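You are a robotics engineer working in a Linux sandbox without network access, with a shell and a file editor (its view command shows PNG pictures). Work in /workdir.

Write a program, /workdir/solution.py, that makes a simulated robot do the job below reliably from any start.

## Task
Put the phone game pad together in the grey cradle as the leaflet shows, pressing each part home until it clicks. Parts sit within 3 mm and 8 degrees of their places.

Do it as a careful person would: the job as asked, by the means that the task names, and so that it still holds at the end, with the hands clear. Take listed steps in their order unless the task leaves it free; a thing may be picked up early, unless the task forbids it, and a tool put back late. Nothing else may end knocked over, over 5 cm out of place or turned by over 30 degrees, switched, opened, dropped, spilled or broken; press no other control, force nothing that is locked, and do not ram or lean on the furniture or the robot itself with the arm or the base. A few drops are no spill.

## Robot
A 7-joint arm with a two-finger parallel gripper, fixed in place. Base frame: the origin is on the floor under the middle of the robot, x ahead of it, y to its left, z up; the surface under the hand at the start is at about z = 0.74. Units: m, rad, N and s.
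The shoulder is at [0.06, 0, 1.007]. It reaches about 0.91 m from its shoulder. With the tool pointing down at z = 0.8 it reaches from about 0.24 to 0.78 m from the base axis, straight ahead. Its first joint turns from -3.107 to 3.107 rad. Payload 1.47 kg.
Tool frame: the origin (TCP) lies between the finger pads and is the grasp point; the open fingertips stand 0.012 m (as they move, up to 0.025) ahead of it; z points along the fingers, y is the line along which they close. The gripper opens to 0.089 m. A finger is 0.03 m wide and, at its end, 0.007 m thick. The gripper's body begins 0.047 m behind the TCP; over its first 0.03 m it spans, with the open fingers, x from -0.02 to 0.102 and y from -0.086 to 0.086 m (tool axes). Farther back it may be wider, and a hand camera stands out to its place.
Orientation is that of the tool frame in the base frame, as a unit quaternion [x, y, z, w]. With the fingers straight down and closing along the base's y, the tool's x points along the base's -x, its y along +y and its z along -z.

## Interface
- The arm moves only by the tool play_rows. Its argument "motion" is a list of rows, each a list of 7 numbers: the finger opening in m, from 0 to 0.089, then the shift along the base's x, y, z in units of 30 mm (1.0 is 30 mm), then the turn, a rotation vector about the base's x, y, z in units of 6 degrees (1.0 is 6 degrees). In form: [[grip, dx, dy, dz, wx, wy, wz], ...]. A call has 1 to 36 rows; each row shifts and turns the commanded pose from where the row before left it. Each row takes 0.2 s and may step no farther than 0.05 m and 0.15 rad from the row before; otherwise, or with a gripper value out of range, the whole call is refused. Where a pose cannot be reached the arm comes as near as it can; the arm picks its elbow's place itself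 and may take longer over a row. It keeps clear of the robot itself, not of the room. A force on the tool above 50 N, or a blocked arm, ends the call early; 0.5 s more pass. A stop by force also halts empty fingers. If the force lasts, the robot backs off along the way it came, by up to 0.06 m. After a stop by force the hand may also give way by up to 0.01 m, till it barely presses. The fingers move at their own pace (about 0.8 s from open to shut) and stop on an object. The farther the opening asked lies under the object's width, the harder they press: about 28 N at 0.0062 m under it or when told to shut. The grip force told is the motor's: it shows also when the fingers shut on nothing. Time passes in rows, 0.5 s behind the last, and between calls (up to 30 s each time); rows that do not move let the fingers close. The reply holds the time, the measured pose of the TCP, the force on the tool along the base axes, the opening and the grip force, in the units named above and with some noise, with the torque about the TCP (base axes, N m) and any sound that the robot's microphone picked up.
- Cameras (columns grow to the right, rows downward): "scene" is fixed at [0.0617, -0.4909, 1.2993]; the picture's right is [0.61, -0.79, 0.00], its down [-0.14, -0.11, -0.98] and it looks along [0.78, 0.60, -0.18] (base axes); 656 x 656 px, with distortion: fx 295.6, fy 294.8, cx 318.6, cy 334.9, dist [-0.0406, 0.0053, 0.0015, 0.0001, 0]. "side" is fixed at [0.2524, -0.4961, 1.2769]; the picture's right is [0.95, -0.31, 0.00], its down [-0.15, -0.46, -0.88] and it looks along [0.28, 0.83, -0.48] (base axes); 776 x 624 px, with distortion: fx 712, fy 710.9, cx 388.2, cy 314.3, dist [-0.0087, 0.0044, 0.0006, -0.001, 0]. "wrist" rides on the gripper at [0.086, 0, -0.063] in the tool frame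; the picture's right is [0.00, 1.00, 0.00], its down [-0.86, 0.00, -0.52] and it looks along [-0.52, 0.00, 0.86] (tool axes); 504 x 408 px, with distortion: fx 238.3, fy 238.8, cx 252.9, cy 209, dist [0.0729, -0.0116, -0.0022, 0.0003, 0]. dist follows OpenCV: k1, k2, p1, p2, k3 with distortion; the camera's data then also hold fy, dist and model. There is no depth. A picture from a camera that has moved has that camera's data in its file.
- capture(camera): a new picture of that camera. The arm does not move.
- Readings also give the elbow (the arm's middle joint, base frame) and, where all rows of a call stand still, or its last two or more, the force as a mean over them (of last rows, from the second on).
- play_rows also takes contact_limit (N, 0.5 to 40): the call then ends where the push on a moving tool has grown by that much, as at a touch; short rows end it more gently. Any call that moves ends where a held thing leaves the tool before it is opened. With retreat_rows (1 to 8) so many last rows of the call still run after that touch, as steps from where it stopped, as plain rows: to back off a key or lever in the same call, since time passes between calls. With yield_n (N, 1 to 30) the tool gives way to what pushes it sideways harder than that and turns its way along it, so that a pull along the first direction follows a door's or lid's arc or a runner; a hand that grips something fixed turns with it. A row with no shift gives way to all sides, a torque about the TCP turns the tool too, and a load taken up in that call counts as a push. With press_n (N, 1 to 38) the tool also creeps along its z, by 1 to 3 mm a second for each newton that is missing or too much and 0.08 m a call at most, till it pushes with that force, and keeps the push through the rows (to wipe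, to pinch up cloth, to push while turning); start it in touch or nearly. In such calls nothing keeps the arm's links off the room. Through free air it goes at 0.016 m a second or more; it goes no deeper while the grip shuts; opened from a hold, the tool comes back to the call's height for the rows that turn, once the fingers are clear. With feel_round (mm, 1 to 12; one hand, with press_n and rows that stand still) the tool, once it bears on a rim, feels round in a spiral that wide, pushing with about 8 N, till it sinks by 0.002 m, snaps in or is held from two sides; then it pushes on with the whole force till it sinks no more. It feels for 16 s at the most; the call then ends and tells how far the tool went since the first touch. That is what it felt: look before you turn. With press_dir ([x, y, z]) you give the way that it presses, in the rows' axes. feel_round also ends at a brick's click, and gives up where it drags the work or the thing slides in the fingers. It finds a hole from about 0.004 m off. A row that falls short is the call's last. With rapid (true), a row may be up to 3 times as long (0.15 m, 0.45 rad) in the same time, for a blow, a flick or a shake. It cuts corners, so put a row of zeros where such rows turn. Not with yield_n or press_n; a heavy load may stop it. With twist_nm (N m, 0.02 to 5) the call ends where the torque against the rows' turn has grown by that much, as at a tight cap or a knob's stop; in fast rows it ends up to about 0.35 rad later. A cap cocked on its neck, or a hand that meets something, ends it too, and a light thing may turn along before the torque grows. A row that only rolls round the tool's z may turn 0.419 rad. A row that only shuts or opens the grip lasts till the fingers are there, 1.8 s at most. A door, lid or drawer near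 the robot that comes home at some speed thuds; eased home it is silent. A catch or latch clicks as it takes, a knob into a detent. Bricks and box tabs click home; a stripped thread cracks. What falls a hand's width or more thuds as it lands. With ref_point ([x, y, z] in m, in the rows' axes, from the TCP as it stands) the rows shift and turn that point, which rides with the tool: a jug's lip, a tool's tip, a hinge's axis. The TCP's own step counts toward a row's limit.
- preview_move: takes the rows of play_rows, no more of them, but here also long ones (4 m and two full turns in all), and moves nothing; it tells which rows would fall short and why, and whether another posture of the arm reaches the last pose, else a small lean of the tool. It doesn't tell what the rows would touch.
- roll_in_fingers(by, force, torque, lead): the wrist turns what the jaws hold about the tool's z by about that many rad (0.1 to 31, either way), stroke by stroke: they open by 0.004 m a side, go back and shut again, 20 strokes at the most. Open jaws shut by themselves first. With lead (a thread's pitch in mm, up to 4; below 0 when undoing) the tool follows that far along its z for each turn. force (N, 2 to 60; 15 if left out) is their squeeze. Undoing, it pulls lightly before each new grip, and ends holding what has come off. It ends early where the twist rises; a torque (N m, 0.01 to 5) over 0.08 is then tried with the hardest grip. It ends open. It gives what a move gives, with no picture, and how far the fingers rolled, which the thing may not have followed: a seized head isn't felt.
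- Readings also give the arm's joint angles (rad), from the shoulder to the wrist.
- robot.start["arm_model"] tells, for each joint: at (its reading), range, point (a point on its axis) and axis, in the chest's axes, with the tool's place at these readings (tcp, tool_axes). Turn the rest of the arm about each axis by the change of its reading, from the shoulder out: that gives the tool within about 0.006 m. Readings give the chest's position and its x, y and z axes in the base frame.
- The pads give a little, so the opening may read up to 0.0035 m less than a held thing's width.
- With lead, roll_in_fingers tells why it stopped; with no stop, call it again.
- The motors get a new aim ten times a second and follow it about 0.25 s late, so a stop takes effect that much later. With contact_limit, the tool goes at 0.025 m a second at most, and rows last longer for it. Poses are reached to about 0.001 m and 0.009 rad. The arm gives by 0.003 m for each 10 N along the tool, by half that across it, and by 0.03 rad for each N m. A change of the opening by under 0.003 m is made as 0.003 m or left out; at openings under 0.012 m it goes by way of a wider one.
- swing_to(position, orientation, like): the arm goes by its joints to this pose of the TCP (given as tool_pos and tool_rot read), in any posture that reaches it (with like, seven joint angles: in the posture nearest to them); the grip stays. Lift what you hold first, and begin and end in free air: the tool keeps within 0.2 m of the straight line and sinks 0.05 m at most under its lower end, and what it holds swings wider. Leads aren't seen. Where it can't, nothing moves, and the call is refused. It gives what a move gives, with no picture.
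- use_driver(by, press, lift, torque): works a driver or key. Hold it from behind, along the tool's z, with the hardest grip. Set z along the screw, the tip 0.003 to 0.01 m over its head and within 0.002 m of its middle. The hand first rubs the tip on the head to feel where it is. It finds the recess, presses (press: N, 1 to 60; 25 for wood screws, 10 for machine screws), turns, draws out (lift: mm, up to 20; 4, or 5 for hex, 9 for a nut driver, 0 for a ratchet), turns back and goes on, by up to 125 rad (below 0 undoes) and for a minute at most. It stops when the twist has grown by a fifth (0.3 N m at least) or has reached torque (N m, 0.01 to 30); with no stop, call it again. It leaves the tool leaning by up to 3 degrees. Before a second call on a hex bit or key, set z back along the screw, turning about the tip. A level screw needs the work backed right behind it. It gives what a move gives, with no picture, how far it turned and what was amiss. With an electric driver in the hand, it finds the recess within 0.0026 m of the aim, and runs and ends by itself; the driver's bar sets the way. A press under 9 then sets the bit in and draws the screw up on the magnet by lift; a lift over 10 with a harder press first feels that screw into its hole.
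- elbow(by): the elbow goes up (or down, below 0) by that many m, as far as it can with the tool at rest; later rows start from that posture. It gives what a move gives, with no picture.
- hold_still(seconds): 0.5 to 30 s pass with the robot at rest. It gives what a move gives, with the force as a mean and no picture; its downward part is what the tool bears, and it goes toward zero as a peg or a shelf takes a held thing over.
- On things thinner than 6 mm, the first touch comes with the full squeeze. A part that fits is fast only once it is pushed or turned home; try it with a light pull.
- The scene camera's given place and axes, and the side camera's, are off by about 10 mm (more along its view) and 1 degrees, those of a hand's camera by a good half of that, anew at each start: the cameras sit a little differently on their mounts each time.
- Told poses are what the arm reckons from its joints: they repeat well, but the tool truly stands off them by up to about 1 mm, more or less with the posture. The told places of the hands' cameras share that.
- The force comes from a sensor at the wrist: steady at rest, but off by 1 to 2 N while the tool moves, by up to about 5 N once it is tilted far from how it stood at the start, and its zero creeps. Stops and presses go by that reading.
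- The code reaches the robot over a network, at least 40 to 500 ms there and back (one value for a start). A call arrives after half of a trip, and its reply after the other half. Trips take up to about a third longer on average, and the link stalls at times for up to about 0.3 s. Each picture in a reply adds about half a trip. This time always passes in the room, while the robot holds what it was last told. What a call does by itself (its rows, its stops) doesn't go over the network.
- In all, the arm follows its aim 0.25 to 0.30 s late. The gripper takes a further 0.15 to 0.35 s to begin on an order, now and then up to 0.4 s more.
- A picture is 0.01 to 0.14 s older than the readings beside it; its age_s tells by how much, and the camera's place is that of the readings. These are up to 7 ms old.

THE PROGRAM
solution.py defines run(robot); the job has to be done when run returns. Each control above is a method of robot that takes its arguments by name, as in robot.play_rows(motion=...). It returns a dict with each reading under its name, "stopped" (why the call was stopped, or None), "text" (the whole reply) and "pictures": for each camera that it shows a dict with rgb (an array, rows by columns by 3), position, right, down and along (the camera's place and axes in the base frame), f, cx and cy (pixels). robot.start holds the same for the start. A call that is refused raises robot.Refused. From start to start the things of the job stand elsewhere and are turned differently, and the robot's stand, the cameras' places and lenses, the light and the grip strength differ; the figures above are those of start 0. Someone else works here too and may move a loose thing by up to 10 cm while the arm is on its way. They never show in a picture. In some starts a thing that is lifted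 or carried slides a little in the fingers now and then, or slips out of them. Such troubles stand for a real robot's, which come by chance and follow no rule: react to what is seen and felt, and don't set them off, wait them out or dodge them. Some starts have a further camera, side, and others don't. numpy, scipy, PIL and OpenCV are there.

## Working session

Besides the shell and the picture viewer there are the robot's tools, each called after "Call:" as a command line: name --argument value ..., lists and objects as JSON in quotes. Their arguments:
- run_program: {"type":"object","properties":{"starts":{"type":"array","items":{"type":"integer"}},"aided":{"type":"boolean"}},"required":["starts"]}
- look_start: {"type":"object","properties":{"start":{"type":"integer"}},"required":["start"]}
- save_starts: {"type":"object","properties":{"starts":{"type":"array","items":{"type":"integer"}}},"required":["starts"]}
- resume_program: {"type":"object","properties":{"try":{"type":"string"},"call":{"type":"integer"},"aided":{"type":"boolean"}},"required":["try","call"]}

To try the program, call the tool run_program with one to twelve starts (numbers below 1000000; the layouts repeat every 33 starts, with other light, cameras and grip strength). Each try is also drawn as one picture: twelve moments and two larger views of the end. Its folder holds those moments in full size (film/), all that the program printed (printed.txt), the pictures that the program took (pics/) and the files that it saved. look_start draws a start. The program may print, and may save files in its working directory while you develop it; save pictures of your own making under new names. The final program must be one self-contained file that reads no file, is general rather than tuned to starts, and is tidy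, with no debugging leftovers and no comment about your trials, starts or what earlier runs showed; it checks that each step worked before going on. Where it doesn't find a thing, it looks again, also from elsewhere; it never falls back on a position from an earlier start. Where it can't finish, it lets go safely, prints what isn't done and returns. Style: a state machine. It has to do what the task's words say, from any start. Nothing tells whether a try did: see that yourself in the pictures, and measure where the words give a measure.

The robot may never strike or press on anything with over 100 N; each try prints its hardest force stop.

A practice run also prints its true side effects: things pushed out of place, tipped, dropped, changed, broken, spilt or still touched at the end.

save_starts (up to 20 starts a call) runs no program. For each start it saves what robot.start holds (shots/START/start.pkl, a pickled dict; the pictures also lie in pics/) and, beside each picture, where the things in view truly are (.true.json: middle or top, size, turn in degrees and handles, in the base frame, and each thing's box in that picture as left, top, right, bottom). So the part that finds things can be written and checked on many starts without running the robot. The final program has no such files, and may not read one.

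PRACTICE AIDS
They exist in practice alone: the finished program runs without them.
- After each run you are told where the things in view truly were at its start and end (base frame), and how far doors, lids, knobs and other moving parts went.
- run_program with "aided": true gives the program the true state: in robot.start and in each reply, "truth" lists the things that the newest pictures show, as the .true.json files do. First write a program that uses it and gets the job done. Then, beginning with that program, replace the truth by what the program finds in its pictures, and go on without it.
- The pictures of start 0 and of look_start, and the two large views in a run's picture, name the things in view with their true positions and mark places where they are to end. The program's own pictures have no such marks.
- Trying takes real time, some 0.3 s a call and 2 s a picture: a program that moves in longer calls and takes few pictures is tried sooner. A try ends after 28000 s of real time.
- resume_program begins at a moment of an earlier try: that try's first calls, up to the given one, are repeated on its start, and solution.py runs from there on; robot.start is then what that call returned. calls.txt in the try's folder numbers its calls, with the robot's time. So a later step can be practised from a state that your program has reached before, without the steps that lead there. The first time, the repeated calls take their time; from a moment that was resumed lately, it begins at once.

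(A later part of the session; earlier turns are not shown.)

```bash
cd /workdir && ls && wc -l src/*.py && cat exp/log.py && cat mk.py && grep -n "Plan(" dev.py data.py && cat t11.py
```

```text
ba.py
bak
calib.pkl
cam.py
cv
cvmake.py
data.py
dev.py
ds.py
ed.py
exp
explore_head.py
g1.py
g2.py
g3.py
g4.py
geo.py
he19.npy
kin.py
lg.py
load.py
mk.py
pads.pkl
paints.pkl
par.sh
pics
q.py
runs
shots
solution.py
src
start0
sv
svmake.py
t1.py
t10.py
t11.py
t12.py
t13.py
t14.py
t15.py
t16.py
t17.py
t18.py
t19.py
t2.py
t20.py
t21.py
t22.py
t23.py
t24.py
t25.py
t26.py
t27.py
t28.py
t29.py
t3.py
t30.py
t31.py
t32.py
t33.py
t4.py
t5.py
t6.py
t7.py
t8.py
t9.py
tr.sh
v
  228 src/a_geometry.py
  183 src/b_parts.py
  235 src/c_vision.py
  309 src/d_search.py
  180 src/e_arm.py
  179 src/f_bench.py
  228 src/g_plan.py
  439 src/h_job.py
 1981 total


# ---- dev tail: logs calls, pictures and fits
import pickle, time, traceback, zlib
_LOG=[]; _TR=[]
def _t(*a): _TR.append(f'[{_R.n} t{_R.last["t"]:.0f}] '+' '.join(str(x) for x in a))
class _Proxy:
    def __init__(s,r): s.r=r; s.start=r.start; s.Refused=r.Refused; s.n=0; s.last=r.start
    def __getattr__(s,name):
        f=getattr(s.r,name)
        def call(**k):
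            r=f(**k); s.n+=1; s.last=r if 't' in r else s.last
            e={kk:v for kk,v in r.items() if kk not in('pictures','text')}
            pic=r['pictures'].get(k.get('camera')) if name=='capture' else None
            _LOG.append(dict(n=s.n,name=name,args={kk:(v if kk!='motion' else len(v)) for kk,v in k.items()},reply=e,pic=pic,state=_J.state,step=len(_J.seated),mount=_J.arm.mount))
            if name=='swing_to': _t('  swing',np.round(k['like'],1),'held' if _J.hold is not None else '')
            if name=='capture' or not(r['stopped'] or r.get('heard') or set(k)-{'motion'} or len(k['motion'])==1):
                if r.get('heard'): _t('    heard in capture',r['heard'])
            elif _J.state in('seat','press','set_down') or r.get('stopped') or r.get('heard') or (_J.state=='pick' and name=='play_rows'):
                d=''
                if _J.state in('seat','press') and _J.plan is not None:
                    tool=pose(r['tool_pos'],Rotation.from_quat(r['tool_rot']).as_matrix())
                    ref=_J.socket@_J.hold if _J.state=='seat' and _J.hold is not None else _J.seat_pose
                    d=((tool[:3,3]-ref[:3,3])@_J.pad[:3,:3]*1000).round(1)
                _t('   ',{kk:v for kk,v in k.items() if kk not in('motion','press_dir','position','orientation','like')},d,'F',(np.array(r['contact_force'])@(_J.pad if _J.pad is not None else np.eye(4))[:3,:3]).round(1),'w',r['opening'],(r['stopped'] or '').replace('the force on the tool changed by as much as','lim')[:70],r.get('heard',''))
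            return r
        return call
def _P(T): 
    L=inverse(_J.pad)@T; return f'{(L[:3,3]*1000).round(1)} y{yaw_of(L)/DEG:.1f} t{tilt_of(L)/DEG:.1f}'
def _wrap_state(name):
    f=getattr(Job,name)
    def g(self):
        self.state=name; t0=time.process_time(); _t(name.upper(),len(self.seated),self.kind.name)
        _SN.append((_R.n,name,pickle.dumps(_snap(self))))
        try: return f(self)
        except Exception as e:
            _t('  !!',repr(e)[:150]); raise
        finally:
            if name=='calibrate' and self.grey is not None: _t('  pad',self.pad[:3,3].round(4),round(yaw_of(self.pad)/DEG,2),'mount',(self.arm.mount[:3,3]*1000).round(1))
            if name=='locate' and self.plan and self.part:
                g_=self.plan.grasp; H=hold_of(g_); T2=self.plan.goal@H
                _t('  at',_P(self.part.pose),'plan','home' if self.plan.berth is CRADLE else ('HOLDER ' if self.plan.berth else 'BENCH ')+_P(self.plan.goal),f'w{g_.width*1000:.0f}/{g_.opening*1000:.0f} l{g_.lean/DEG:.0f}>{np.arctan2(-T2[2,0],-T2[2,2])/DEG:.0f}',(apply(H,(0,0,fingertip(g_.width)))*1000).round(1),f'cpu{time.process_time()-t0:.0f}')
    setattr(Job,name,g)
_KINDS={k.name:k for k in [*SEARCH_ORDER,CRADLE,LEAFLET,HOLDER,BUMP]}; _SN=[]
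def _snap(J):
    def enc(v):
        if isinstance(v,Thing): return ('T',v.kind.name,v.pose)
        if isinstance(v,Plan): return ('P',{n:np.array(v.grasp[n]) for n in GRASP.names},v.goal,v.berth and v.berth.name)
        if isinstance(v,View): return None
        if isinstance(v,list): return [enc(x) for x in v if not isinstance(x,View)]
        return v
    return {k:enc(v) for k,v in J.__dict__.items() if k not in('robot','arm','pilot')},{k:v for k,v in J.arm.__dict__.items() if k not in('robot','reading','kinematics')}
def _unsnap(J,data):
    def dec(v):
        if isinstance(v,tuple) and v and isinstance(v[0],str) and v[0]=='T': return Thing(_KINDS[v[1]],v[2])
        if isinstance(v,tuple) and v and isinstance(v[0],str) and v[0]=='P':
            g=np.zeros(1,GRASP)
            for n in v[1]: g[n]=v[1][n]
            return Plan(g.view(np.recarray)[0],v[2],CRADLE if v[3] is True else _KINDS.get(v[3]))
        if isinstance(v,list): return [dec(x) for x in v]
        return v
    a,b=pickle.loads(data); J.__dict__.update({k:dec(v) for k,v in a.items()}); J.arm.__dict__.update(b)
for _s in State:
    if _s is not State.DONE: _wrap_state(_s.name.lower())
_fit=fit; _refine=refine; _find=find; _depth=[0]
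def fit(solid,guess,views,*a,**k):
    f=_fit(solid,guess,views,*a,**k)
    if not _depth[0] and _J.state not in('calibrate',):
        c=solid.centre; name=[n for n,kk in _KINDS.items() if kk.solid is solid]
        _t('    fit',name,((apply(f.pose,c)-apply(guess,c))@_J.pad[:3,:3]*1000).round(2),(rotation_between(guess,f.pose)@_J.pad[:3,:3]/DEG).round(1),round(f.support,2))
    return f
def refine(*a,**k):
    _depth[0]+=1
    try: f=_refine(*a,**k)
    finally: _depth[0]-=1
    _t('    refine',_P(f.pose),round(f.support,2)); return f
_examine=examine
def examine(*a,**k):
    _depth[0]+=1
    try: f=_examine(*a,**k)
    finally: _depth[0]-=1
    _t('    examine',_P(f.pose),round(f.support,2)); return f
def find(kind,*a,**k):
    m=_find(kind,*a,**k); _t('    find',kind.name,round(m.share,2),_P(m.pose)); return m
np.set_printoptions(suppress=True,linewidth=200)
def run(robot):
    global _R,_J
    _R=_Proxy(robot); _J=Job(_R); _J.state=''
    try:
        if 'RESUME' in globals():
            import base64
            _unsnap(_J,zlib.decompress(base64.b64decode(RESUME))); _R.n=RESUME_N; _J.run(State[RESUME_STATE.upper()])
        else: _J.run()
    except Exception: print(traceback.format_exc()[-1200:])
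    finally:
        print('calls',_R.n,'t',round(_R.last['t']),'cpu',round(time.process_time()),'MB',__import__('resource').getrusage(0).ru_maxrss//1024)
        open('trace.txt','w').write('\n'.join(_TR)+'\n')
        pickle.dump((_LOG,_SN,{k:v for k,v in robot.start.items() if k!='pictures'}),open('log.pkl','wb'))
"""dev: python mk.py [final] [resume RUN CALL] [exp/file.py ...] [NAME=value ...] -> solution.py"""
import sys,glob,pickle,zlib,base64
a=sys.argv[1:]
s=''.join(open(f).read() for f in sorted(glob.glob('/workdir/src/*.py')))
if 'final' not in a:
    s+=open('/workdir/exp/log.py').read()
    if 'resume' in a:
        run,call=a[a.index('resume')+1:][:2]
        d=glob.glob(f'/workdir/runs/{run}*')[0]; log,sn,st=pickle.load(open(d+'/log.pkl','rb'))
        n,name,data=[x for x in sn if x[0]==int(call)][-1]
        s+=f'\nRESUME={base64.b64encode(zlib.compress(data))!r}\nRESUME_N={n}\nRESUME_STATE={name!r}\n'; print(d,n,name)
    s+='\n'+''.join(x+'\n' for x in a if '=' in x)+''.join(open(x).read() for x in a if x.endswith('.py'))
compile(s,'solution.py','exec'); open('/workdir/solution.py','w').write(s)
dev.py:43:            return Plan(g.view(np.recarray)[0],*v[2:])
exec(open('data.py').read())
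from load import start,truth
import time,sys
PADS=pickle.load(open('pads.pkl','rb'))
def desc(p):
    if p is None: return '-----'
    g=p.grasp; H=hold_of(g); T2=p.goal@H; tip=apply(H,(0,0,fingertip(g.width)))*1000
    return f"{'' if p.home else 'B '}w{g.width*1000:.0f}{'' if g.opening-g.width<0.0081 else '/%.0f'%(g.opening*1000)} l{g.lean/DEG:.0f}>{np.arctan2(-T2[2,0],-T2[2,2])/DEG:.0f} {str(tip.round().astype(int)).replace('  ',' ')}"
def things_of(s,pad):
    out=[]
    for t in truth(s):
        k=TRUTHKIND.get(t['name'])
        if k is None: continue
        rest=UPRIGHT if t['tilt']<45 else ON_FRONT
        if any(o.kind is k and np.linalg.norm(middle(o)[:2]-t['centre'][:2])<0.004 for o in out): continue
        out.append(Thing(k,k.resting(rest,(*t['centre'][:2],t['foot_top_z'][0]-0.74+pad[2,3]),t['yaw']*DEG)))
    return out
only=[a for a in sys.argv[1:] if not a.isdigit()]
for s in [int(a) for a in sys.argv[1:] if a.isdigit()]:
    pad=PADS[s]; pad=shift(*pad[:2,3],0.74)@turn(z=yaw_of(pad)); K=Kinematics(start(s))
    things=things_of(s,pad)+[Thing(CRADLE,pad),Thing(LEAFLET,pad@shift(y=0.232)@turn(x=61*DEG))]
    row=[]
    for stp in STEPS:
        th=[t for t in things if t.kind is stp.kind]
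        if th and (distance(th[0].pose,pad)>0.08):
            th=th[0]; things=[t for t in things if t is not th]; t0=time.time()
            if not only or stp.kind.name[:5] in only:
                P=Planner(K,pad,things); p=P.direct(th,pad@stp.seat) or P.staged(th,pad@stp.seat)
                row.append(f'{stp.kind.name[:5]} {desc(p)} {time.time()-t0:.0f}s')
        things.append(Thing(stp.kind,pad@stp.seat))
    print(s,' | '.join(row),flush=True)
```

```bash
cd /workdir && cat src/h_job.py
```

```text
# ---------------------------------------------------------------- the job

# Views of the cradle for the calibration: yaw against the pad frame and slant in degrees, distance
CALIBRATION_VIEWS = [(180, 10, 0.16), (180, 62, 0.17), (240, 35, 0.17), (120, 62, 0.17),
                     (60, 62, 0.17), (0, 10, 0.16), (0, 62, 0.17), (-60, 35, 0.17)]
BENCH_AREA = (-0.45, 0.42), (-0.345, 0.27)
SEARCH_ORDER = [SHELL, COVER, BOARD, CELL, CLIP, KEY, STICK, CAP, MOTOR, RED_BUTTON, *BUTTONS.values()]
PARENTS = {MOTOR: SHELL, CELL: SHELL, BOARD: SHELL, COVER: SHELL, STICK: BOARD, SHELL: CRADLE}
PLATE = 11.8 * MM  # the top of the cradle's plate
HOVER = 22 * MM
MOST_SETBACKS = 8  # in one step; the whole job may have three times as many
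MOST_DETOURS = 3   # so often a part may be moved elsewhere than to its seat before that counts as a setback


class State(Enum):
    CALIBRATE = auto()
    SURVEY = auto()
    LOCATE = auto()
    DRAW_NEAR = auto()
    PICK = auto()
    CARRY = auto()
    SET_DOWN = auto()
    STAND_UP = auto()
    SEAT = auto()
    INSPECT = auto()
    PRESS = auto()
    ADVANCE = auto()
    RECOVER = auto()
    FINISH = auto()
    DONE = auto()


class Job:
    """The state machine. Each state is a method that does its work and gives the next state."""

    def __init__(self, robot):
        self.robot = robot
        self.arm = Arm(robot)
        self.pilot = Pilot(self.arm)
        self.pad = self.grey = None
        self.fixtures, self.seated, self.loose = [], [], []
        self.surveys = self.all_setbacks = 0
        self.begin_step()

    def begin_step(self):
        self.part = None    # the part for this step, where it was last seen
        self.plan = None
        self.hold = None    # the tool's pose in the frame of the part, while it is held
        self.askew = 0      # how far the part may have failed to swing round as the jaws shut
        self.origin = None  # the tool's pose where the part was taken
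        self.socket = None  # the pose in which the held part is to end, as last seen
        self.failed = []    # tool poses of grasps that came to nothing
        self.bumps = []     # what the fingers have met
        self.doubts = []    # places where the part was sought in vain
        self.setbacks = self.misses = self.detours = 0

    def run(self, state=State.CALIBRATE):
        while state is not State.DONE:
            try:
                state = getattr(self, state.name.lower())()
            except (Setback, self.robot.Refused) as setback:
                print(f"{state.name.lower()} ({self.kind.name}): {setback}")
                self.setbacks += 1
                self.all_setbacks += 1
                state = State.RECOVER if self.patience > -4 else State.DONE
        left = [step.kind.name for step in STEPS[len(self.seated):]]
        print("Not done: " + ", ".join(left) if left else "The game pad is put together.")

    # ---- what is known

    @property
    def step(self):
        return STEPS[min(len(self.seated), len(STEPS) - 1)]

    @property
    def kind(self):
        return self.step.kind

    @property
    def others(self):
        return self.fixtures + self.seated + self.loose

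    @property
    def assembly(self):
        """The pad frame as the shell has it, which has a little play in the cradle."""
        return self.seated[0].pose @ inverse(STEPS[0].seat) if self.seated else self.pad

    @property
    def seat_pose(self):
        return self.assembly @ self.step.seat

    @property
    def berths(self):
        """Where the part may be put: in its seat, and the lying clip also in its holder."""
        stands = self.kind is CLIP and tilt_of(self.part.pose) > 45 * DEG
        return [Thing(CRADLE, self.seat_pose)] + [thing for thing in self.fixtures if stands and thing.kind is HOLDER]

    @property
    def patience(self):
        """How many more setbacks are borne."""
        return min(MOST_SETBACKS - self.setbacks, 3 * MOST_SETBACKS - self.all_setbacks)

    @property
    def latched(self):
        return self.arm.sounds[-1:] == ["snap"]

    def holding(self):
        return self.hold is not None and self.arm.opening > self.plan.grasp.width - 4.5 * MM

    def airspace(self):
        lying = [self.part] if self.part and self.hold is None else []
        return Relief(self.pad, self.others + lying, CLUTTER)

    def planner(self):
        return Planner(self.arm.kinematics, self.pad, self.others + self.bumps)

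    def travel(self, target):
        load = np.zeros((0, 3)) if self.hold is None else apply(inverse(self.hold), self.kind.solid.skin)
        self.pilot.travel(target, self.airspace(), load)

    # ---- looking

    def see(self, point, reach, slant, **wishes):
        self.arm.grip = WIDEST
        self.travel(self.pilot.viewpoint(point, reach, slant * DEG, self.airspace(), **wishes))
        return self.arm.look()

    def place_cradle(self, pad, doubt=0.0):
        """Takes this for the pad frame; the leaflet stands somewhere behind it."""
        self.pad = pad
        self.fixtures = [Thing(CRADLE, pad)] + [Thing(LEAFLET, pad @ shift(x, -doubt) @ LEAFLET_STAND)
                                                for x in (-0.09, 0.09)]

    def measure(self):
        """Updates the part's pose from two close views, twice if the first two were not aimed at it."""
        kind, covers, bench = self.kind, solids(self.others), self.pad[2, 3]
        radius = kind.solid.radius
        for _ in range(2):
            centre = middle(self.part)
            views = []
            for slant in (20, 45):
                views.append(self.see(centre, 0.13 + radius / 2, slant, radius=radius,
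                                      unlike=[unit(centre - view.eye) for view in views]))
            if np.all(np.abs(apply(inverse(self.pad), centre)[:2]) < CRADLE.solid.high[:2]) \
                    or centre[2] > bench + CLUTTER:
                T, support = examine(kind, self.part.pose, views, covers)
                found = support > 0.3
            else:
                evidences = [Evidence(view, self.grey, self.others) for view in views]
                T, support = refine(kind, np.r_[centre[:2], bench], evidences, covers)
                T, found = settle(kind, T, views, bench, covers), support > 0.65
            self.part = Thing(kind, T) if found else None
            if not found:
                self.doubts.append(centre)
                raise Setback("it is not where it was expected")
            if np.linalg.norm((middle(self.part) - centre)[:2]) < 7 * MM:
                return

    def sight_seat(self, view, covers):
        """The seat as this view has it, which cancels the arm's own error."""
        sigma = [MM, MM, LOCKED, LOCKED, LOCKED, 0.005]
        drift = fit(CRADLE.solid, self.pad, [view], sigma, covers=covers + solids(self.seated)).pose @ inverse(self.pad)
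        for parent in self.seated:
            if parent.kind is PARENTS.get(self.kind, COVER):
                rest = solids(thing for thing in self.seated if thing is not parent)
                found = fit(parent.kind.solid, drift @ parent.pose, [view], np.multiply(sigma, 0.4),
                            reaches=(2, 1.5), covers=covers + rest + solids(self.fixtures[:1]))
                drift = found.pose @ inverse(parent.pose)
        return drift @ self.seat_pose

    # ---- touching

    def touch(self, point):
        """Brings the shut fingertips down on a point till they bear on it."""
        target = self.planner().push(point)
        self.arm.grip = 0
        self.travel(shift(z=HOVER) @ target)
        if not self.arm.move(shift(z=-0.008) @ target, stride=0.002, contact_limit=2):
            self.rise()
            raise Setback("the fingertips met nothing")
        self.arm.press(4)

    def push_home(self, forces):
        """Presses harder and harder till the part clicks."""
        for force in forces:
            if not self.latched:
                self.arm.press(force, yield_n=1.5)

    def insert(self, depth):
        """Lowers the part into its socket, feeling for it if need be; tells whether it came within that depth."""
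        arm, target = self.arm, self.socket @ self.hold

        def entered():
            offset = arm.tool[:3, 3] - target[:3, 3]
            return self.latched or (-3 * MM < offset[2] < depth and np.linalg.norm(offset[:2]) < 3.5 * MM)

        arm.sounds.clear()
        arm.go(shift(z=HOVER - 2 * MM) @ target)
        arm.move(shift(z=-0.004) @ target, stride=0.002, contact_limit=2)
        self.push_home([5])
        if not entered():
            arm.press(10, feel_round=2.5)
        return entered()

    def conclude(self, went_in, spare):
        """Lets go of a part that went in, and draws back one that did not."""
        self.arm.ease()
        if not self.holding():
            raise Setback("it slipped out of the fingers")
        if not went_in:
            self.misses += 1
            self.rise(HOVER)
            raise Setback("it did not go in")
        self.let_go(spare)

    def rise(self, height=0.035):
        self.arm.go(shift(z=height) @ self.arm.aim)

    def let_go(self, spare):
        if self.hold is not None:
            self.part, self.hold = Thing(self.kind, self.arm.tool @ inverse(self.hold)), None
        self.arm.set_grip(max(self.arm.opening, self.plan.grasp.width) + spare)
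        self.rise(0.07 if self.kind is CLIP else 0.035)

    def end_detour(self):
        self.detours += 1
        if self.detours > MOST_DETOURS or self.patience < 0:
            raise Setback("it has not got to its seat")
        return State.LOCATE

    # ---- the states

    def calibrate(self):
        """Finds the cradle from afar, then works out the hand camera's mount from views of it."""
        cameras = sorted(self.robot.start["pictures"])
        camera = cameras[self.setbacks % len(cameras)]
        self.place_cradle(spot_cradle(View(self.robot.capture(camera=camera)["pictures"][camera])).pose, 0.04)
        self.arm.mount = np.eye(4)
        views = [self.see(self.pad[:3, 3], 0.26, 15, facing=yaw_of(self.pad) + np.pi)]
        seen = [fit_cradle(views[0], self.pad, 0.07, 6 * DEG)]
        if seen[0].support < 0.3:
            raise Setback("the cradle was not found")
        self.place_cradle(shift(*seen[0].pose[:2, 3], BENCH_HEIGHT) @ turn(z=yaw_of(seen[0].pose)))
        self.touch(self.pad[:3, 3] + PLATE * UP)
        height = self.arm.tool[2, 3] - fingertip(0) - PLATE
        self.arm.ease()
        self.rise()
        for yaw, slant, reach in CALIBRATION_VIEWS:
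            views.append(self.see(self.pad[:3, 3] + 0.012 * UP, reach, slant, facing=yaw_of(self.pad) + yaw * DEG))
            seen.append(fit_cradle(views[-1], self.pad, 0.03, 3 * DEG))
        self.arm.mount, pad, support = calibrate(views, seen, height)
        if support < 0.6:
            raise Setback("the views of the cradle disagree")
        self.place_cradle(pad)
        for view in views:
            view.pose = view.pose @ self.arm.mount
        self.grey = cradle_grey(views, pad)
        return State.SURVEY

    def survey(self):
        """Looks over the whole bench, each time from other places, and finds all loose parts."""
        self.part, self.loose = None, []
        stagger = 0.03 * (0, 1, -1)[self.surveys % 3]
        self.surveys += 1
        xs = np.linspace(0.33, -0.33, 4) + stagger
        views = [self.see(apply(self.pad, (x, y - stagger / 2, 0)), 0.25, 15, aside=30 * DEG)
                 for y, row in ((0.17, xs), (0, xs[::-1]), (-0.18, xs)) for x in row]
        evidences = [Evidence(view, self.grey, self.fixtures[:1] + self.seated) for view in views]
        last = find_leaflet(evidences, self.pad)
        self.fixtures = [thing for thing in self.fixtures if thing.kind is not LEAFLET] + [last]
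        for kind in sorted([step.kind for step in STEPS[len(self.seated):]], key=SEARCH_ORDER.index):
            for evidence in evidences:
                evidence.explain(last.kind.solid, last.pose)
            doubts = self.doubts if kind is self.kind else ()
            last = Thing(kind, find(kind, evidences, self.pad, BENCH_AREA, doubts).pose)
            self.loose.append(last)
            if kind is CELL:
                self.fixtures[1:-1] = find_holder(last, evidences)
        return State.LOCATE

    def locate(self):
        """Measures the part for this step from close by and plans how to take it."""
        if self.part is None:
            self.part = self.loose.pop([thing.kind for thing in self.loose].index(self.kind))
        self.measure()
        planner = self.planner()
        self.plan = planner.direct(self.part, self.berths, self.failed)
        if self.plan is None and self.kind is not BOARD:
            self.plan = planner.staged(self.part, self.berths, self.failed)
        if self.plan:
            return State.PICK
        if self.kind in (SHELL, BOARD, COVER) and not self.bumps:
            return State.DRAW_NEAR
        self.bumps = []
        raise Setback("there is no way to take it")

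    def draw_near(self):
        """Draws a big part that lies too far off toward the robot with the shut fingertips."""
        arm = self.arm
        target, pull = self.planner().tug(self.part)
        arm.grip = 0
        self.travel(shift(z=0.015) @ target)
        if arm.move(shift(z=-self.kind.solid.high[2]) @ target, stride=0.002, contact_limit=2):
            arm.move(shift(z=-0.5 * MM) @ arm.aim, shift(*pull - 0.5 * MM * UP) @ arm.aim, stride=0.004, contact_limit=15)
            self.part = Thing(self.kind, shift(*(arm.tool - target)[:2, 3]) @ self.part.pose)
        self.rise()
        return self.end_detour()

    def pick(self):
        """Goes above the part, makes sure that it is still there, and takes it."""
        arm, grasp, solid = self.arm, self.plan.grasp, self.kind.solid
        self.failed.append(grasp.tool)
        arm.grip = min(WIDEST, grasp.opening + 0.025)
        self.travel(shift(z=0.03) @ grasp.tool)
        view = arm.look()
        found = fit(solid, self.part.pose, [view], level_sigma(self.kind, self.part.pose, MM),
                    covers=solids(self.others))
        if found.support < 0.2 or distance(found.pose, self.part.pose) > 2.5 * MM:
            found = best_match(solid, [self.part.pose], [Evidence(view, self.grey, self.others)])
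            if found.share < 0.3 and self.setbacks < 2:
                raise Setback("it has moved")
        target = found.pose @ inverse(self.part.pose) @ grasp.tool
        self.part = Thing(self.kind, found.pose)
        arm.set_grip(grasp.opening)
        arm.move(shift(z=0.012) @ target, contact_limit=8)
        if not arm.reading["stopped"]:
            arm.move(target, stride=0.004, contact_limit=4, rest=1)
        if distance(arm.tool, target) > 2.5 * MM:
            self.bumps += under_fingers(arm.tool, arm.opening)
            self.rise()
            raise Setback("the fingers met something")
        arm.set_grip(0)
        if not grasp.width - 4.5 * MM < arm.opening < grasp.opening - SPARE + 2 * MM:
            self.let_go(SPARE)
            raise Setback("the fingers did not close on it")
        error = inverse(target) @ arm.tool
        self.hold, self.askew = hold_of(grasp) @ shift(error[0, 3], 0, error[2, 3]), grasp.askew
        self.origin = arm.tool
        return State.CARRY

    def carry(self):
        """Takes the part above its goal and looks how it now sits in the fingers."""
        arm = self.arm
        self.travel(shift(z=HOVER) @ self.plan.goal @ self.hold)
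        view = arm.look()
        if not self.holding():
            raise Setback("it slipped out of the fingers")
        found = find_carried(self.kind, view.tool @ inverse(self.hold), view, self.askew)
        self.hold, self.askew = inverse(found.pose) @ view.tool, 0
        covers = [(self.kind.solid, found.pose)]
        if self.plan.berth is CRADLE:
            way_round = pose(rotation=(inverse(self.seat_pose) @ self.plan.goal)[:3, :3])
            self.socket = self.sight_seat(view, covers) @ way_round
            return State.SEAT
        if self.plan.berth is HOLDER:
            self.socket = fit(HOLDER.solid, self.plan.goal, [view], level_sigma(HOLDER, self.plan.goal, MM),
                              reaches=(4, 3, 2, 1.5), covers=covers).pose
            return State.STAND_UP
        return State.SET_DOWN

    def set_down(self):
        """Lowers the part until it touches the bench and lets it go there."""
        self.arm.move(shift(z=-0.008) @ self.plan.goal @ self.hold, stride=0.003, contact_limit=2)
        self.let_go(SPARE)
        return self.end_detour()

    def stand_up(self):
        """Stands the clip in its holder, where it can be taken from above."""
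        self.conclude(self.insert(5 * MM + self.misses * MM), SPARE)
        return self.end_detour()

    def seat(self):
        """Lowers the part into its seat and presses it until it clicks."""
        kind = self.kind
        went_in = self.insert(kind.drop + (2.8 + 0.8 * min(self.misses, 2)) * MM)
        if went_in and kind is not SHELL and not kind.drop:
            self.push_home([10, 16, 24])
        self.conclude(went_in, kind.release)
        return State.ADVANCE if self.latched else State.INSPECT

    def inspect(self):
        """Looks at a part that was let go without a click."""
        self.measure()
        offset = inverse(self.seat_pose) @ self.part.pose
        askew = wrap(yaw_of(offset), 2 * np.pi / self.kind.turns) if self.kind.turns else 0
        if np.linalg.norm(offset[:2, 3]) > 2 * MM or offset[2, 3] > (2 if self.kind is SHELL else 5) * MM \
                or tilt_of(offset) > 8 * DEG or abs(askew) > 5 * DEG:
            raise Setback("it does not lie in its seat")
        return State.ADVANCE if self.kind is SHELL else State.PRESS

    def press(self):
        """Presses a part that lies in its seat home with the shut fingertips."""
        top = apply(self.seat_pose, self.kind.solid.centre * (1, 1, 2))
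        self.touch(top)
        self.push_home([10, 16, 24, 32])
        self.arm.ease()
        flush = self.arm.tool[2, 3] - fingertip(0) < top[2] + 0.7 * MM
        self.rise()
        if not (self.latched or flush):
            raise Setback("it did not click")
        return State.ADVANCE

    def advance(self):
        """Books the part as seated and turns to the next step."""
        home = self.seat_pose
        if self.kind is SHELL:
            home = shift(*self.part.pose[:2, 3], home[2, 3]) @ turn(z=yaw_of(self.part.pose))
        self.seated.append(Thing(self.kind, home))
        self.begin_step()
        return State.LOCATE if len(self.seated) < len(STEPS) else State.FINISH

    def recover(self):
        """Chooses where to take up the work again; a part that keeps missing its seat is put back."""
        if self.hold is not None and not self.holding():
            self.part = self.hold = None
        if self.hold is not None and self.patience > -2:
            if self.setbacks % 2 == 0 or self.patience < 0:
                self.plan = Plan(self.plan.grasp, self.origin @ inverse(self.hold), None)
            return State.CARRY
        if self.patience < 0:
            return State.FINISH
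        if self.grey is None:
            return State.CALIBRATE
        return State.LOCATE if self.part else State.SURVEY

    def finish(self):
        """Puts down whatever is still held and takes the hand clear."""
        arm = self.arm
        if self.holding():
            arm.move(shift(z=-0.15) @ arm.aim, stride=0.005, contact_limit=2)
            self.let_go(SPARE)
        arm.move(shift(z=0.08) @ arm.aim)
        return State.DONE


def run(robot):
    Job(robot).run()
```

```bash
cd /workdir && cat src/a_geometry.py src/b_parts.py
```

```text
"""Assembles the phone game pad in its cradle, in the order of the leaflet.

Every part has a small solid model. The hand camera is calibrated on the cradle, parts are
found by colour and placed by fitting their model's edges to the pictures, grasps are chosen
against a model of the bench, and a state machine picks, seats and checks one part at a time.
Models and seats are given in mm; everything else is in m, rad and N.
"""
import itertools
from collections import namedtuple
from enum import Enum, auto
from functools import cached_property

import cv2
import numpy as np
from scipy.ndimage import maximum_filter1d
from scipy.spatial.transform import Rotation

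MM = 1e-3
DEG = np.pi / 180
UP = np.array([0.0, 0.0, 1.0])


# ---------------------------------------------------------------- poses (4 x 4 matrices)

def pose(position=(0, 0, 0), rotation=None):
    T = np.eye(4)
    T[:3, 3] = position
    if rotation is not None:
        T[:3, :3] = rotation
    return T


def shift(x=0.0, y=0.0, z=0.0):
    return pose((x, y, z))


def turn(x=0.0, y=0.0, z=0.0):
    return pose(rotation=cv2.Rodrigues(np.array([x, y, z], float))[0])


def nudge(step):
    """The pose of a shift and a rotation vector."""
    return shift(*step[:3]) @ turn(*step[3:6])


def inverse(T):
    return pose(-T[:3, 3] @ T[:3, :3], T[:3, :3].T)


def apply(T, points):
    return np.asarray(points) @ T[:3, :3].T + T[:3, 3]


def rotation_between(A, B):
    """The rotation vector, in base axes, that turns pose A into pose B."""
    return Rotation.from_matrix(B[:3, :3] @ A[:3, :3].T).as_rotvec()


def distance(A, B):
    return float(np.linalg.norm(A[:3, 3] - B[:3, 3]))


def yaw_of(T):
    return float(np.arctan2(T[1, 0], T[0, 0]))


def tilt_of(T):
    return float(np.arccos(np.clip(T[2, 2], -1, 1)))


def wrap(angle, period=2 * np.pi):
    return (angle + period / 2) % period - period / 2


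def unit(v):
    return v / np.maximum(np.linalg.norm(v, axis=-1, keepdims=True), 1e-12)


def spread(span, pitch):
    """Even steps of about that pitch from -span to span."""
    return np.linspace(-1, 1, 2 * round(span / pitch) + 1) * span * (span > pitch / 2)


def combinations(*axes):
    return np.stack(np.meshgrid(*axes, indexing="ij"), -1).reshape(-1, len(axes)).astype(float)


def solve(residuals, x, sigma, scale=0.5, rounds=4):
    """Robust least squares from x on, for parameters with the given prior spread round zero."""
    sigma = np.asarray(sigma, float)
    for _ in range(rounds):
        r, weight = residuals(x)
        J = np.stack([(residuals(x + 1e-5 * e)[0] - r) / 1e-5 for e in np.eye(len(x))], 1)
        weight = weight / (1 + (r / scale) ** 2) / scale ** 2
        H = J.T @ (J * weight[:, None]) + np.diag(sigma ** -2.0)
        x = x - np.linalg.solve(H, J.T @ (r * weight) + x / sigma ** 2)
    return x


# ---------------------------------------------------------------- solid models

class Block:
    """An upright convex piece, in mm: a disc (size is one number) or a rounded box.

    It may taper to the size `top`, which `skew` sets off. A `cut` block is taken out of the
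    blocks listed before it.
    """

    def __init__(self, size, z, paint, at=(0, 0), corner=0, top=None, skew=(0, 0), cut=False):
        self.paint, self.cut = paint, cut
        rims = self.outline(size, corner), self.outline(size if top is None else top, corner) + skew
        rims = [np.c_[rim + at, np.full(len(rim), height)] * MM for rim, height in zip(rims, z)]
        self.vertices = np.vstack(rims)
        sides = unit(np.cross(np.roll(rims[0], -1, 0) - rims[0], rims[1] - rims[0]))
        self.normals = np.vstack([sides, UP, -UP])
        self.offsets = np.r_[np.sum(sides * rims[0], 1), z[1] * MM, -z[0] * MM]

    @staticmethod
    def outline(size, corner):
        if np.isscalar(size):
            a = np.arange(16) * np.pi / 8
            return np.c_[np.cos(a), np.sin(a)] * size * 0.506
        points = []
        for k, signs in enumerate([(1, 1), (-1, 1), (-1, -1), (1, -1)]):
            for a in (k + np.linspace(0, 1, 4 if corner else 1)) * np.pi / 2:
                points.append((np.array(size) / 2 - corner) * signs
                              + corner * np.array([np.cos(a), np.sin(a)]))
        return np.array(points)


class Solid:
    """A body made of blocks, with ray casting and the edges that a camera can see."""

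    def __init__(self, *blocks, spacing=2.0):
        self.blocks = blocks
        self.vertices = np.vstack([b.vertices for b in blocks])
        self.normals = np.vstack([b.normals for b in blocks])
        self.offsets = np.concatenate([b.offsets for b in blocks])
        self.first = np.cumsum([0] + [len(b.offsets) for b in blocks])[:-1]
        self.filled = np.array([not b.cut for b in blocks])
        self.paints = np.array([b.paint for b in blocks] + [""])
        self.hull = np.vstack([b.vertices for b in blocks if not b.cut])
        self.low, self.high = self.hull.min(0), self.hull.max(0)
        self.centre = (self.low + self.high) / 2
        self.radius = float(np.linalg.norm(self.hull - self.centre, axis=1).max())
        self.marks = self._mark_edges(spacing * MM)
        self.skin = np.vstack([self.hull, self.mark_points(self.marks)[0][::3]])

    def _mark_edges(self, spacing):
        """Rows of (vertex, vertex, fraction, face, face); the faces flank an upright edge."""
        marks, base = [], 0
        for block, face in zip(self.blocks, self.first):
            n = len(block.vertices) // 2
            for rim in (0, n):
                ring = block.vertices[rim:rim + n]
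                run = np.r_[0, np.cumsum(np.linalg.norm(np.roll(ring, -1, 0) - ring, axis=1))]
                count = max(8, round(run[-1] / spacing))
                for u in np.interp((np.arange(count) + 0.4) / count * run[-1], run, range(n + 1)):
                    marks.append((base + rim + int(u), base + rim + (int(u) + 1) % n, u % 1, 0, 0))
            count = round((block.vertices[n, 2] - block.vertices[0, 2]) / spacing)
            for k, step in itertools.product(range(n), range(count)):
                marks.append((base + k, base + n + k, (step + 0.5) / count,
                              face + k, face + (k - 1) % n))
            base += 2 * n
        marks = np.array(marks)
        points = self.mark_points(marks)[0]
        around = combinations(*[(-1, 1)] * 3) * 0.04 * MM
        return marks[np.any([self.contains(points + d) for d in around], 0)]

    def mark_points(self, marks):
        a, b = self.vertices[marks[:, 0].astype(int)], self.vertices[marks[:, 1].astype(int)]
        return a + (b - a) * marks[:, 2:3], unit(b - a)

    def _last_block(self, within):
        return within.shape[-1] - 1 - np.argmax(within[..., ::-1], -1)

    def contains(self, points):
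        within = np.maximum.reduceat(points @ self.normals.T - self.offsets, self.first, 1) < 0
        return within.any(1) & self.filled[self._last_block(within)]

    def cast(self, eye, rays):
        """For each ray from the eye: the distance to the body (inf for a miss) and the block."""
        slope = (rays @ self.normals.T).astype(np.float32)
        slope[np.abs(slope) < 1e-9] = 1e-9
        t = (self.offsets - self.normals @ eye).astype(np.float32) / slope
        enter = np.maximum.reduceat(np.where(slope < 0, t, -np.inf), self.first, 1)
        leave = np.minimum.reduceat(np.where(slope > 0, t, np.inf), self.first, 1)
        hits = np.where(self.filled, enter, leave) + 5e-6
        within = (hits[:, :, None] > enter[:, None]) & (hits[:, :, None] < leave[:, None])
        block = self._last_block(within)
        hits[~(within.any(2) & self.filled[block] & (enter < leave) & (hits > 0))] = np.inf
        rows, nearest = np.arange(len(rays)), hits.argmin(1)
        depth = hits[rows, nearest]
        return depth, np.where(np.isfinite(depth), block[rows, nearest], -1)

    def edges(self, eye, pixel):
        """The edge marks that show from the eye, where a pixel spans that angle."""
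        facing = self.normals @ eye > self.offsets
        a, b = self.marks[:, 3].astype(int), self.marks[:, 4].astype(int)
        marks = self.marks[(a == b) | (facing[a] != facing[b])]
        points, tangents = self.mark_points(marks)
        ranges = np.linalg.norm(points - eye, axis=1)
        rays = unit(points - eye)
        seen = (self.cast(eye, rays)[0] > ranges - 0.4 * MM) \
            & (np.abs(np.sum(rays * tangents, 1)) < 0.95)
        marks, points, tangents, ranges, rays = (v[seen] for v in (marks, points, tangents, ranges, rays))
        across = unit(np.cross(rays, tangents))
        sides = []
        for sign in (-1, 1):
            beside = unit(rays + sign * pixel * across)
            depth, block = self.cast(eye, beside)
            reach = np.minimum(depth, 10.0)
            level = np.abs(eye[2] + beside[:, 2] * reach - points[:, 2]) < 0.12 * MM
            sides.append((self.paints[block], level, reach - ranges))
        (paint_a, level_a, gap_a), (paint_b, level_b, gap_b) = sides
        differ = (paint_a != paint_b) | (level_a != level_b) | (np.abs(gap_a - gap_b) > 3 * MM)
        allowed = np.where(marks[:, 3] == marks[:, 4], 2.5, 7) * MM
        keep = differ & (np.minimum(np.abs(gap_a), np.abs(gap_b)) < allowed)
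        return Edges(points[keep], tangents[keep], across[keep])


Edges = namedtuple("Edges", "points tangents across")


def about_middle(solid, T, motion):
    """The pose of a solid after a motion about its middle, along the base's axes."""
    centre = apply(T, solid.centre)
    return shift(*centre) @ motion @ shift(*-centre) @ T


# ---------------------------------------------------------------- the parts and their seats
# The pad frame lies on the bench under the middle of the cradle: x runs along the cradle
# and y toward its CLIP SIDE. Each model stands on z = 0 the way it sits in the pad.

def mirrored(x, y):
    return [(x, y), (-x, y)]


def corners(x, y):
    return mirrored(x, y) + mirrored(x, -y)


STICK_PLACES = mirrored(21, -9)
BUTTON_PLACES = {"orange": (46, 14), "teal": (66, 14), "white": (42, -8), "purple": (62, -8)}

UPRIGHT, UPSIDE_DOWN = np.eye(4), turn(x=np.pi)
ON_FRONT, ON_BACK, ON_END = turn(x=np.pi / 2), turn(x=-np.pi / 2), turn(y=np.pi / 2)


class Kind:
    """A kind of part. The fingers take it by its first block.

    turns: how many ways round it fits (0: any way); rests: how it can lie on the bench;
    floors: the heights in mm of what it may lie on (bench, card, riser); drop: how many mm above
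    its seat it may be let go; release: by how many mm the fingers may open there.
    """

    def __init__(self, name, turns, *blocks, spacing=1.2, rests=(UPRIGHT,), floors=(0, 4), drop=0, release=3):
        self.name, self.turns, self.rests = name, turns, rests
        self.drop, self.release = drop * MM, release * MM
        self.solid = Solid(*blocks, spacing=spacing)
        self.floors = np.array(floors) * MM

    def resting(self, rest, place, yaw):
        """Its pose when it lies on a point with its middle above it."""
        under = np.r_[apply(rest, self.solid.centre)[:2], apply(rest, self.solid.hull)[:, 2].min()]
        return shift(*place) @ turn(z=yaw) @ shift(*-under) @ rest

    def yaws(self, rest, step):
        """The yaws at which a resting pose looks different."""
        period = 2 * np.pi if abs(rest[2, 2]) < 0.99 else 2 * np.pi / self.turns if self.turns else step
        return np.arange(0, period - 1e-6, step)


def button(colour, width, height, bevel=0.8):
    paint = "pale" if colour == "white" else colour
    return Kind(colour + " button", 0,
                Block(width, (bevel, height - bevel), paint),
                Block(width - 2 * bevel, (0, bevel), paint, top=width),
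                Block(width, (height - bevel, height), paint, top=width - 2 * bevel),
                spacing=1.0, rests=(UPRIGHT, ON_FRONT))


CRADLE = Kind(
    "cradle", 1,
    Block((196, 96), (0, 11.8), "grey", corner=6),
    Block((56.2, 11.4), (11.8, 11.95), "white", at=(0, 41.05)),
    *[Block(6.4, (11.8, 12.6), "white", at=at) for at in corners(89.5, 39)],
    *[Block((20, 8), (11.8, 18.2), "grey", at=at) for at in corners(44, 33.5)],
    *[Block((20, 8), (18.2, 20), "grey", at=at, top=(20, 6.2), skew=(0, np.copysign(0.9, at[1])))
      for at in corners(44, 33.5)],
    *[Block((8, 16), (11.8, 18.2), "grey", at=at) for at in mirrored(81.5, 0)],
    *[Block((8, 16), (18.2, 20), "grey", at=at, top=(6.2, 16), skew=(np.copysign(0.9, at[0]), 0))
      for at in mirrored(81.5, 0)],
    spacing=3)
HOLDER = Kind(
    "clip holder", 2,
    Block((42, 19.2), (0, 13), "any", corner=2),
    Block((30.4, 7.4), (13, 13.05), "black"),
    floors=(4,))
LEAFLET = Kind(
    "leaflet", 1,
    *[Block((108, 102), (-2, 0), "any", at=(x, y)) for x in (-162, -54, 54, 162) for y in (51, 153, 255)],
    spacing=20)
BUMP = Kind("bump", 2, Block((44, 18), (-30, 0.5), "any"), spacing=20)  # stands for what a finger has met
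SHELL = Kind(
    "shell", 1,
    Block((154, 58), (0, 11.5), "black", corner=12.5),
    Block((150, 53.5), (11.5, 13), "black", corner=10.5),
    Block((147, 50), (4.5, 13), "black", corner=8.5, cut=True),
    Block((50.8, 32.6), (2, 4.5), "black", cut=True),
    *[Block((14.8, 24.6), (2, 4.5), "black", at=at, cut=True) for at in mirrored(53, 0)],
    *[Block(7, (4.5, 14.3), "black", at=at) for at in mirrored(38, 11) + mirrored(38, -13)],
    *[Block(4, (14.3, 17.5), "white", at=at) for at in mirrored(38, 11)],
    *[Block(4, (17.5, 20), "white", at=at, top=1.5) for at in mirrored(38, 11)],
    spacing=2)
MOTOR = Kind(
    "motor", 2,
    Block((13.8, 23.8), (0, 10.6), "black", corner=1.5),
    Block((9, 12), (10.6, 10.7), "white"),
    *[Block((9, 3.3), (10.6, 10.7), "yellow", at=(0, y)) for y in (-9, 9)],
    rests=(UPRIGHT, ON_END, ON_FRONT, UPSIDE_DOWN))
CELL = Kind(
    "cell", 2,
    Block((50, 32), (0, 6.8), "pale"),
    *[Block((6.4, 32), (6.8, 6.9), "yellow", at=at) for at in mirrored(21.8, 0)],
    spacing=2, floors=(0, 4, 12), drop=1.5, release=1.6)
BOARD = Kind(
    "board", 1,
    Block((128, 42), (0, 1.5), "blue", corner=8),
    Block((10, 10), (1.5, 1.8), "black", at=(0, 12)),
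    *[Block((20.7, 20.7), (1.5, 4.5), "white", at=at) for at in STICK_PLACES],
    *[Block((15.7, 15.7), (1.5, 4.5), "white", at=at, cut=True) for at in STICK_PLACES],
    *[Block(6.2, (1.5, 1.6), "yellow", at=at)
      for at in ((-54, 4), (46, 13), (56, 11), (42, -8), (58, -8), (0, 2))],
    spacing=2, floors=(0, 4, 12), drop=4.5)
STICK = Kind(
    "stick module", 4,
    Block((14.8, 14.8), (0, 10), "pale"),
    Block((11, 11), (10, 10.1), "green"),
    Block(4, (10, 16), "pale"),
    rests=(UPRIGHT, ON_FRONT))
COVER = Kind(
    "cover", 1,
    Block((154, 58), (0, 17.5), "yellow", corner=12.4),
    *[Block(22.6, (0, 17.5), "yellow", at=at, cut=True) for at in STICK_PLACES],
    *[Block(10.4, (13, 17.5), "yellow", at=at, cut=True) for at in BUTTON_PLACES.values()],
    Block(9.4, (13, 17.5), "yellow", at=(0, 7), cut=True),
    Block((12.4, 12.4), (13, 17.5), "yellow", at=(-53.3, 1.8), cut=True),
    Block((22.6, 7), (13, 17.5), "yellow", at=(0, 21), cut=True),
    spacing=2)
KEY = Kind(
    "steering key", 4,
    Block((23.8, 23.8), (5.6, 12.7), "black", corner=5),
    Block((11, 11), (0, 5.6), "black"),
    *[Block(4.5, (12.7, 12.8), "grey", at=at) for at in ((8, 0), (-8, 0), (0, 8), (0, -8))],
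    rests=(UPRIGHT, turn(x=40 * DEG), UPSIDE_DOWN))
CAP = Kind(
    "thumb cap", 0,
    Block(18.8, (14, 18), "black"),
    Block(10, (11.5, 14), "black", top=18.8),
    Block(10, (9, 11.5), "black"),
    Block(19.9, (2, 9), "black", top=10),
    Block(19.9, (0, 2), "black"),
    rests=(UPRIGHT, ON_FRONT, UPSIDE_DOWN))
CLIP = Kind(
    "phone clip", 1,
    Block((29.8, 5.8), (5.2, 88), "black"),
    Block((22, 5.4), (0, 5.2), "black"),
    *[Block((28.6, 11.5), z, "orange", at=(0, -8.65)) for z in ((13.9, 18.3), (83.6, 88))],
    spacing=2, rests=(ON_FRONT, ON_BACK, ON_END, inverse(ON_END)))
RED_BUTTON = button("red", 8.8, 11)
BUTTONS = {paint: button(paint, 10, 11.6) for paint in BUTTON_PLACES}

Step = namedtuple("Step", "kind seat")


def step(part, x, y, z):
    return Step(part, shift(x * MM, y * MM, z * MM))


STEPS = [
    step(SHELL, 0, 0, 12),
    step(MOTOR, -53, 0, 14), step(MOTOR, 53, 0, 14), step(CELL, 0, 0, 14),
    step(BOARD, 0, 0, 26.3),
    step(STICK, -21, -9, 27.8), step(STICK, 21, -9, 27.8),
    step(COVER, 0, 0, 24),
    step(RED_BUTTON, 0, 7, 37), step(KEY, -53.6, 2, 37),
    *[step(BUTTONS[paint], *at, 37) for paint, at in BUTTON_PLACES.items()],
    step(CAP, -21, -9, 39), step(CAP, 21, -9, 39),
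    step(CLIP, 0, 21, 37),
]

WIDEST = 0.089


def fingertip(opening):
    """How far the fingertips stand ahead of the TCP; the linkage advances them as they close."""
    return np.sqrt(0.055 ** 2 - (opening / 2 - 0.009) ** 2) - 0.03004


def fingers(opening):
    """The two fingers in the tool frame."""
    tip, half = fingertip(opening) / MM, opening / 2 / MM
    return Solid(*[Block((width, outer - inner), (tip - back, tip - front), "any",
                         at=(0, side * (half + (inner + outer) / 2)))
                   for side in (-1, 1)
                   for width, inner, outer, front, back in ((31, -0.3, 7.5, -0.4, 39),
                                                            (26, 7, 15, 8, 39),
                                                            (38, 2, 50, 38, 75))],
                 spacing=50)
```

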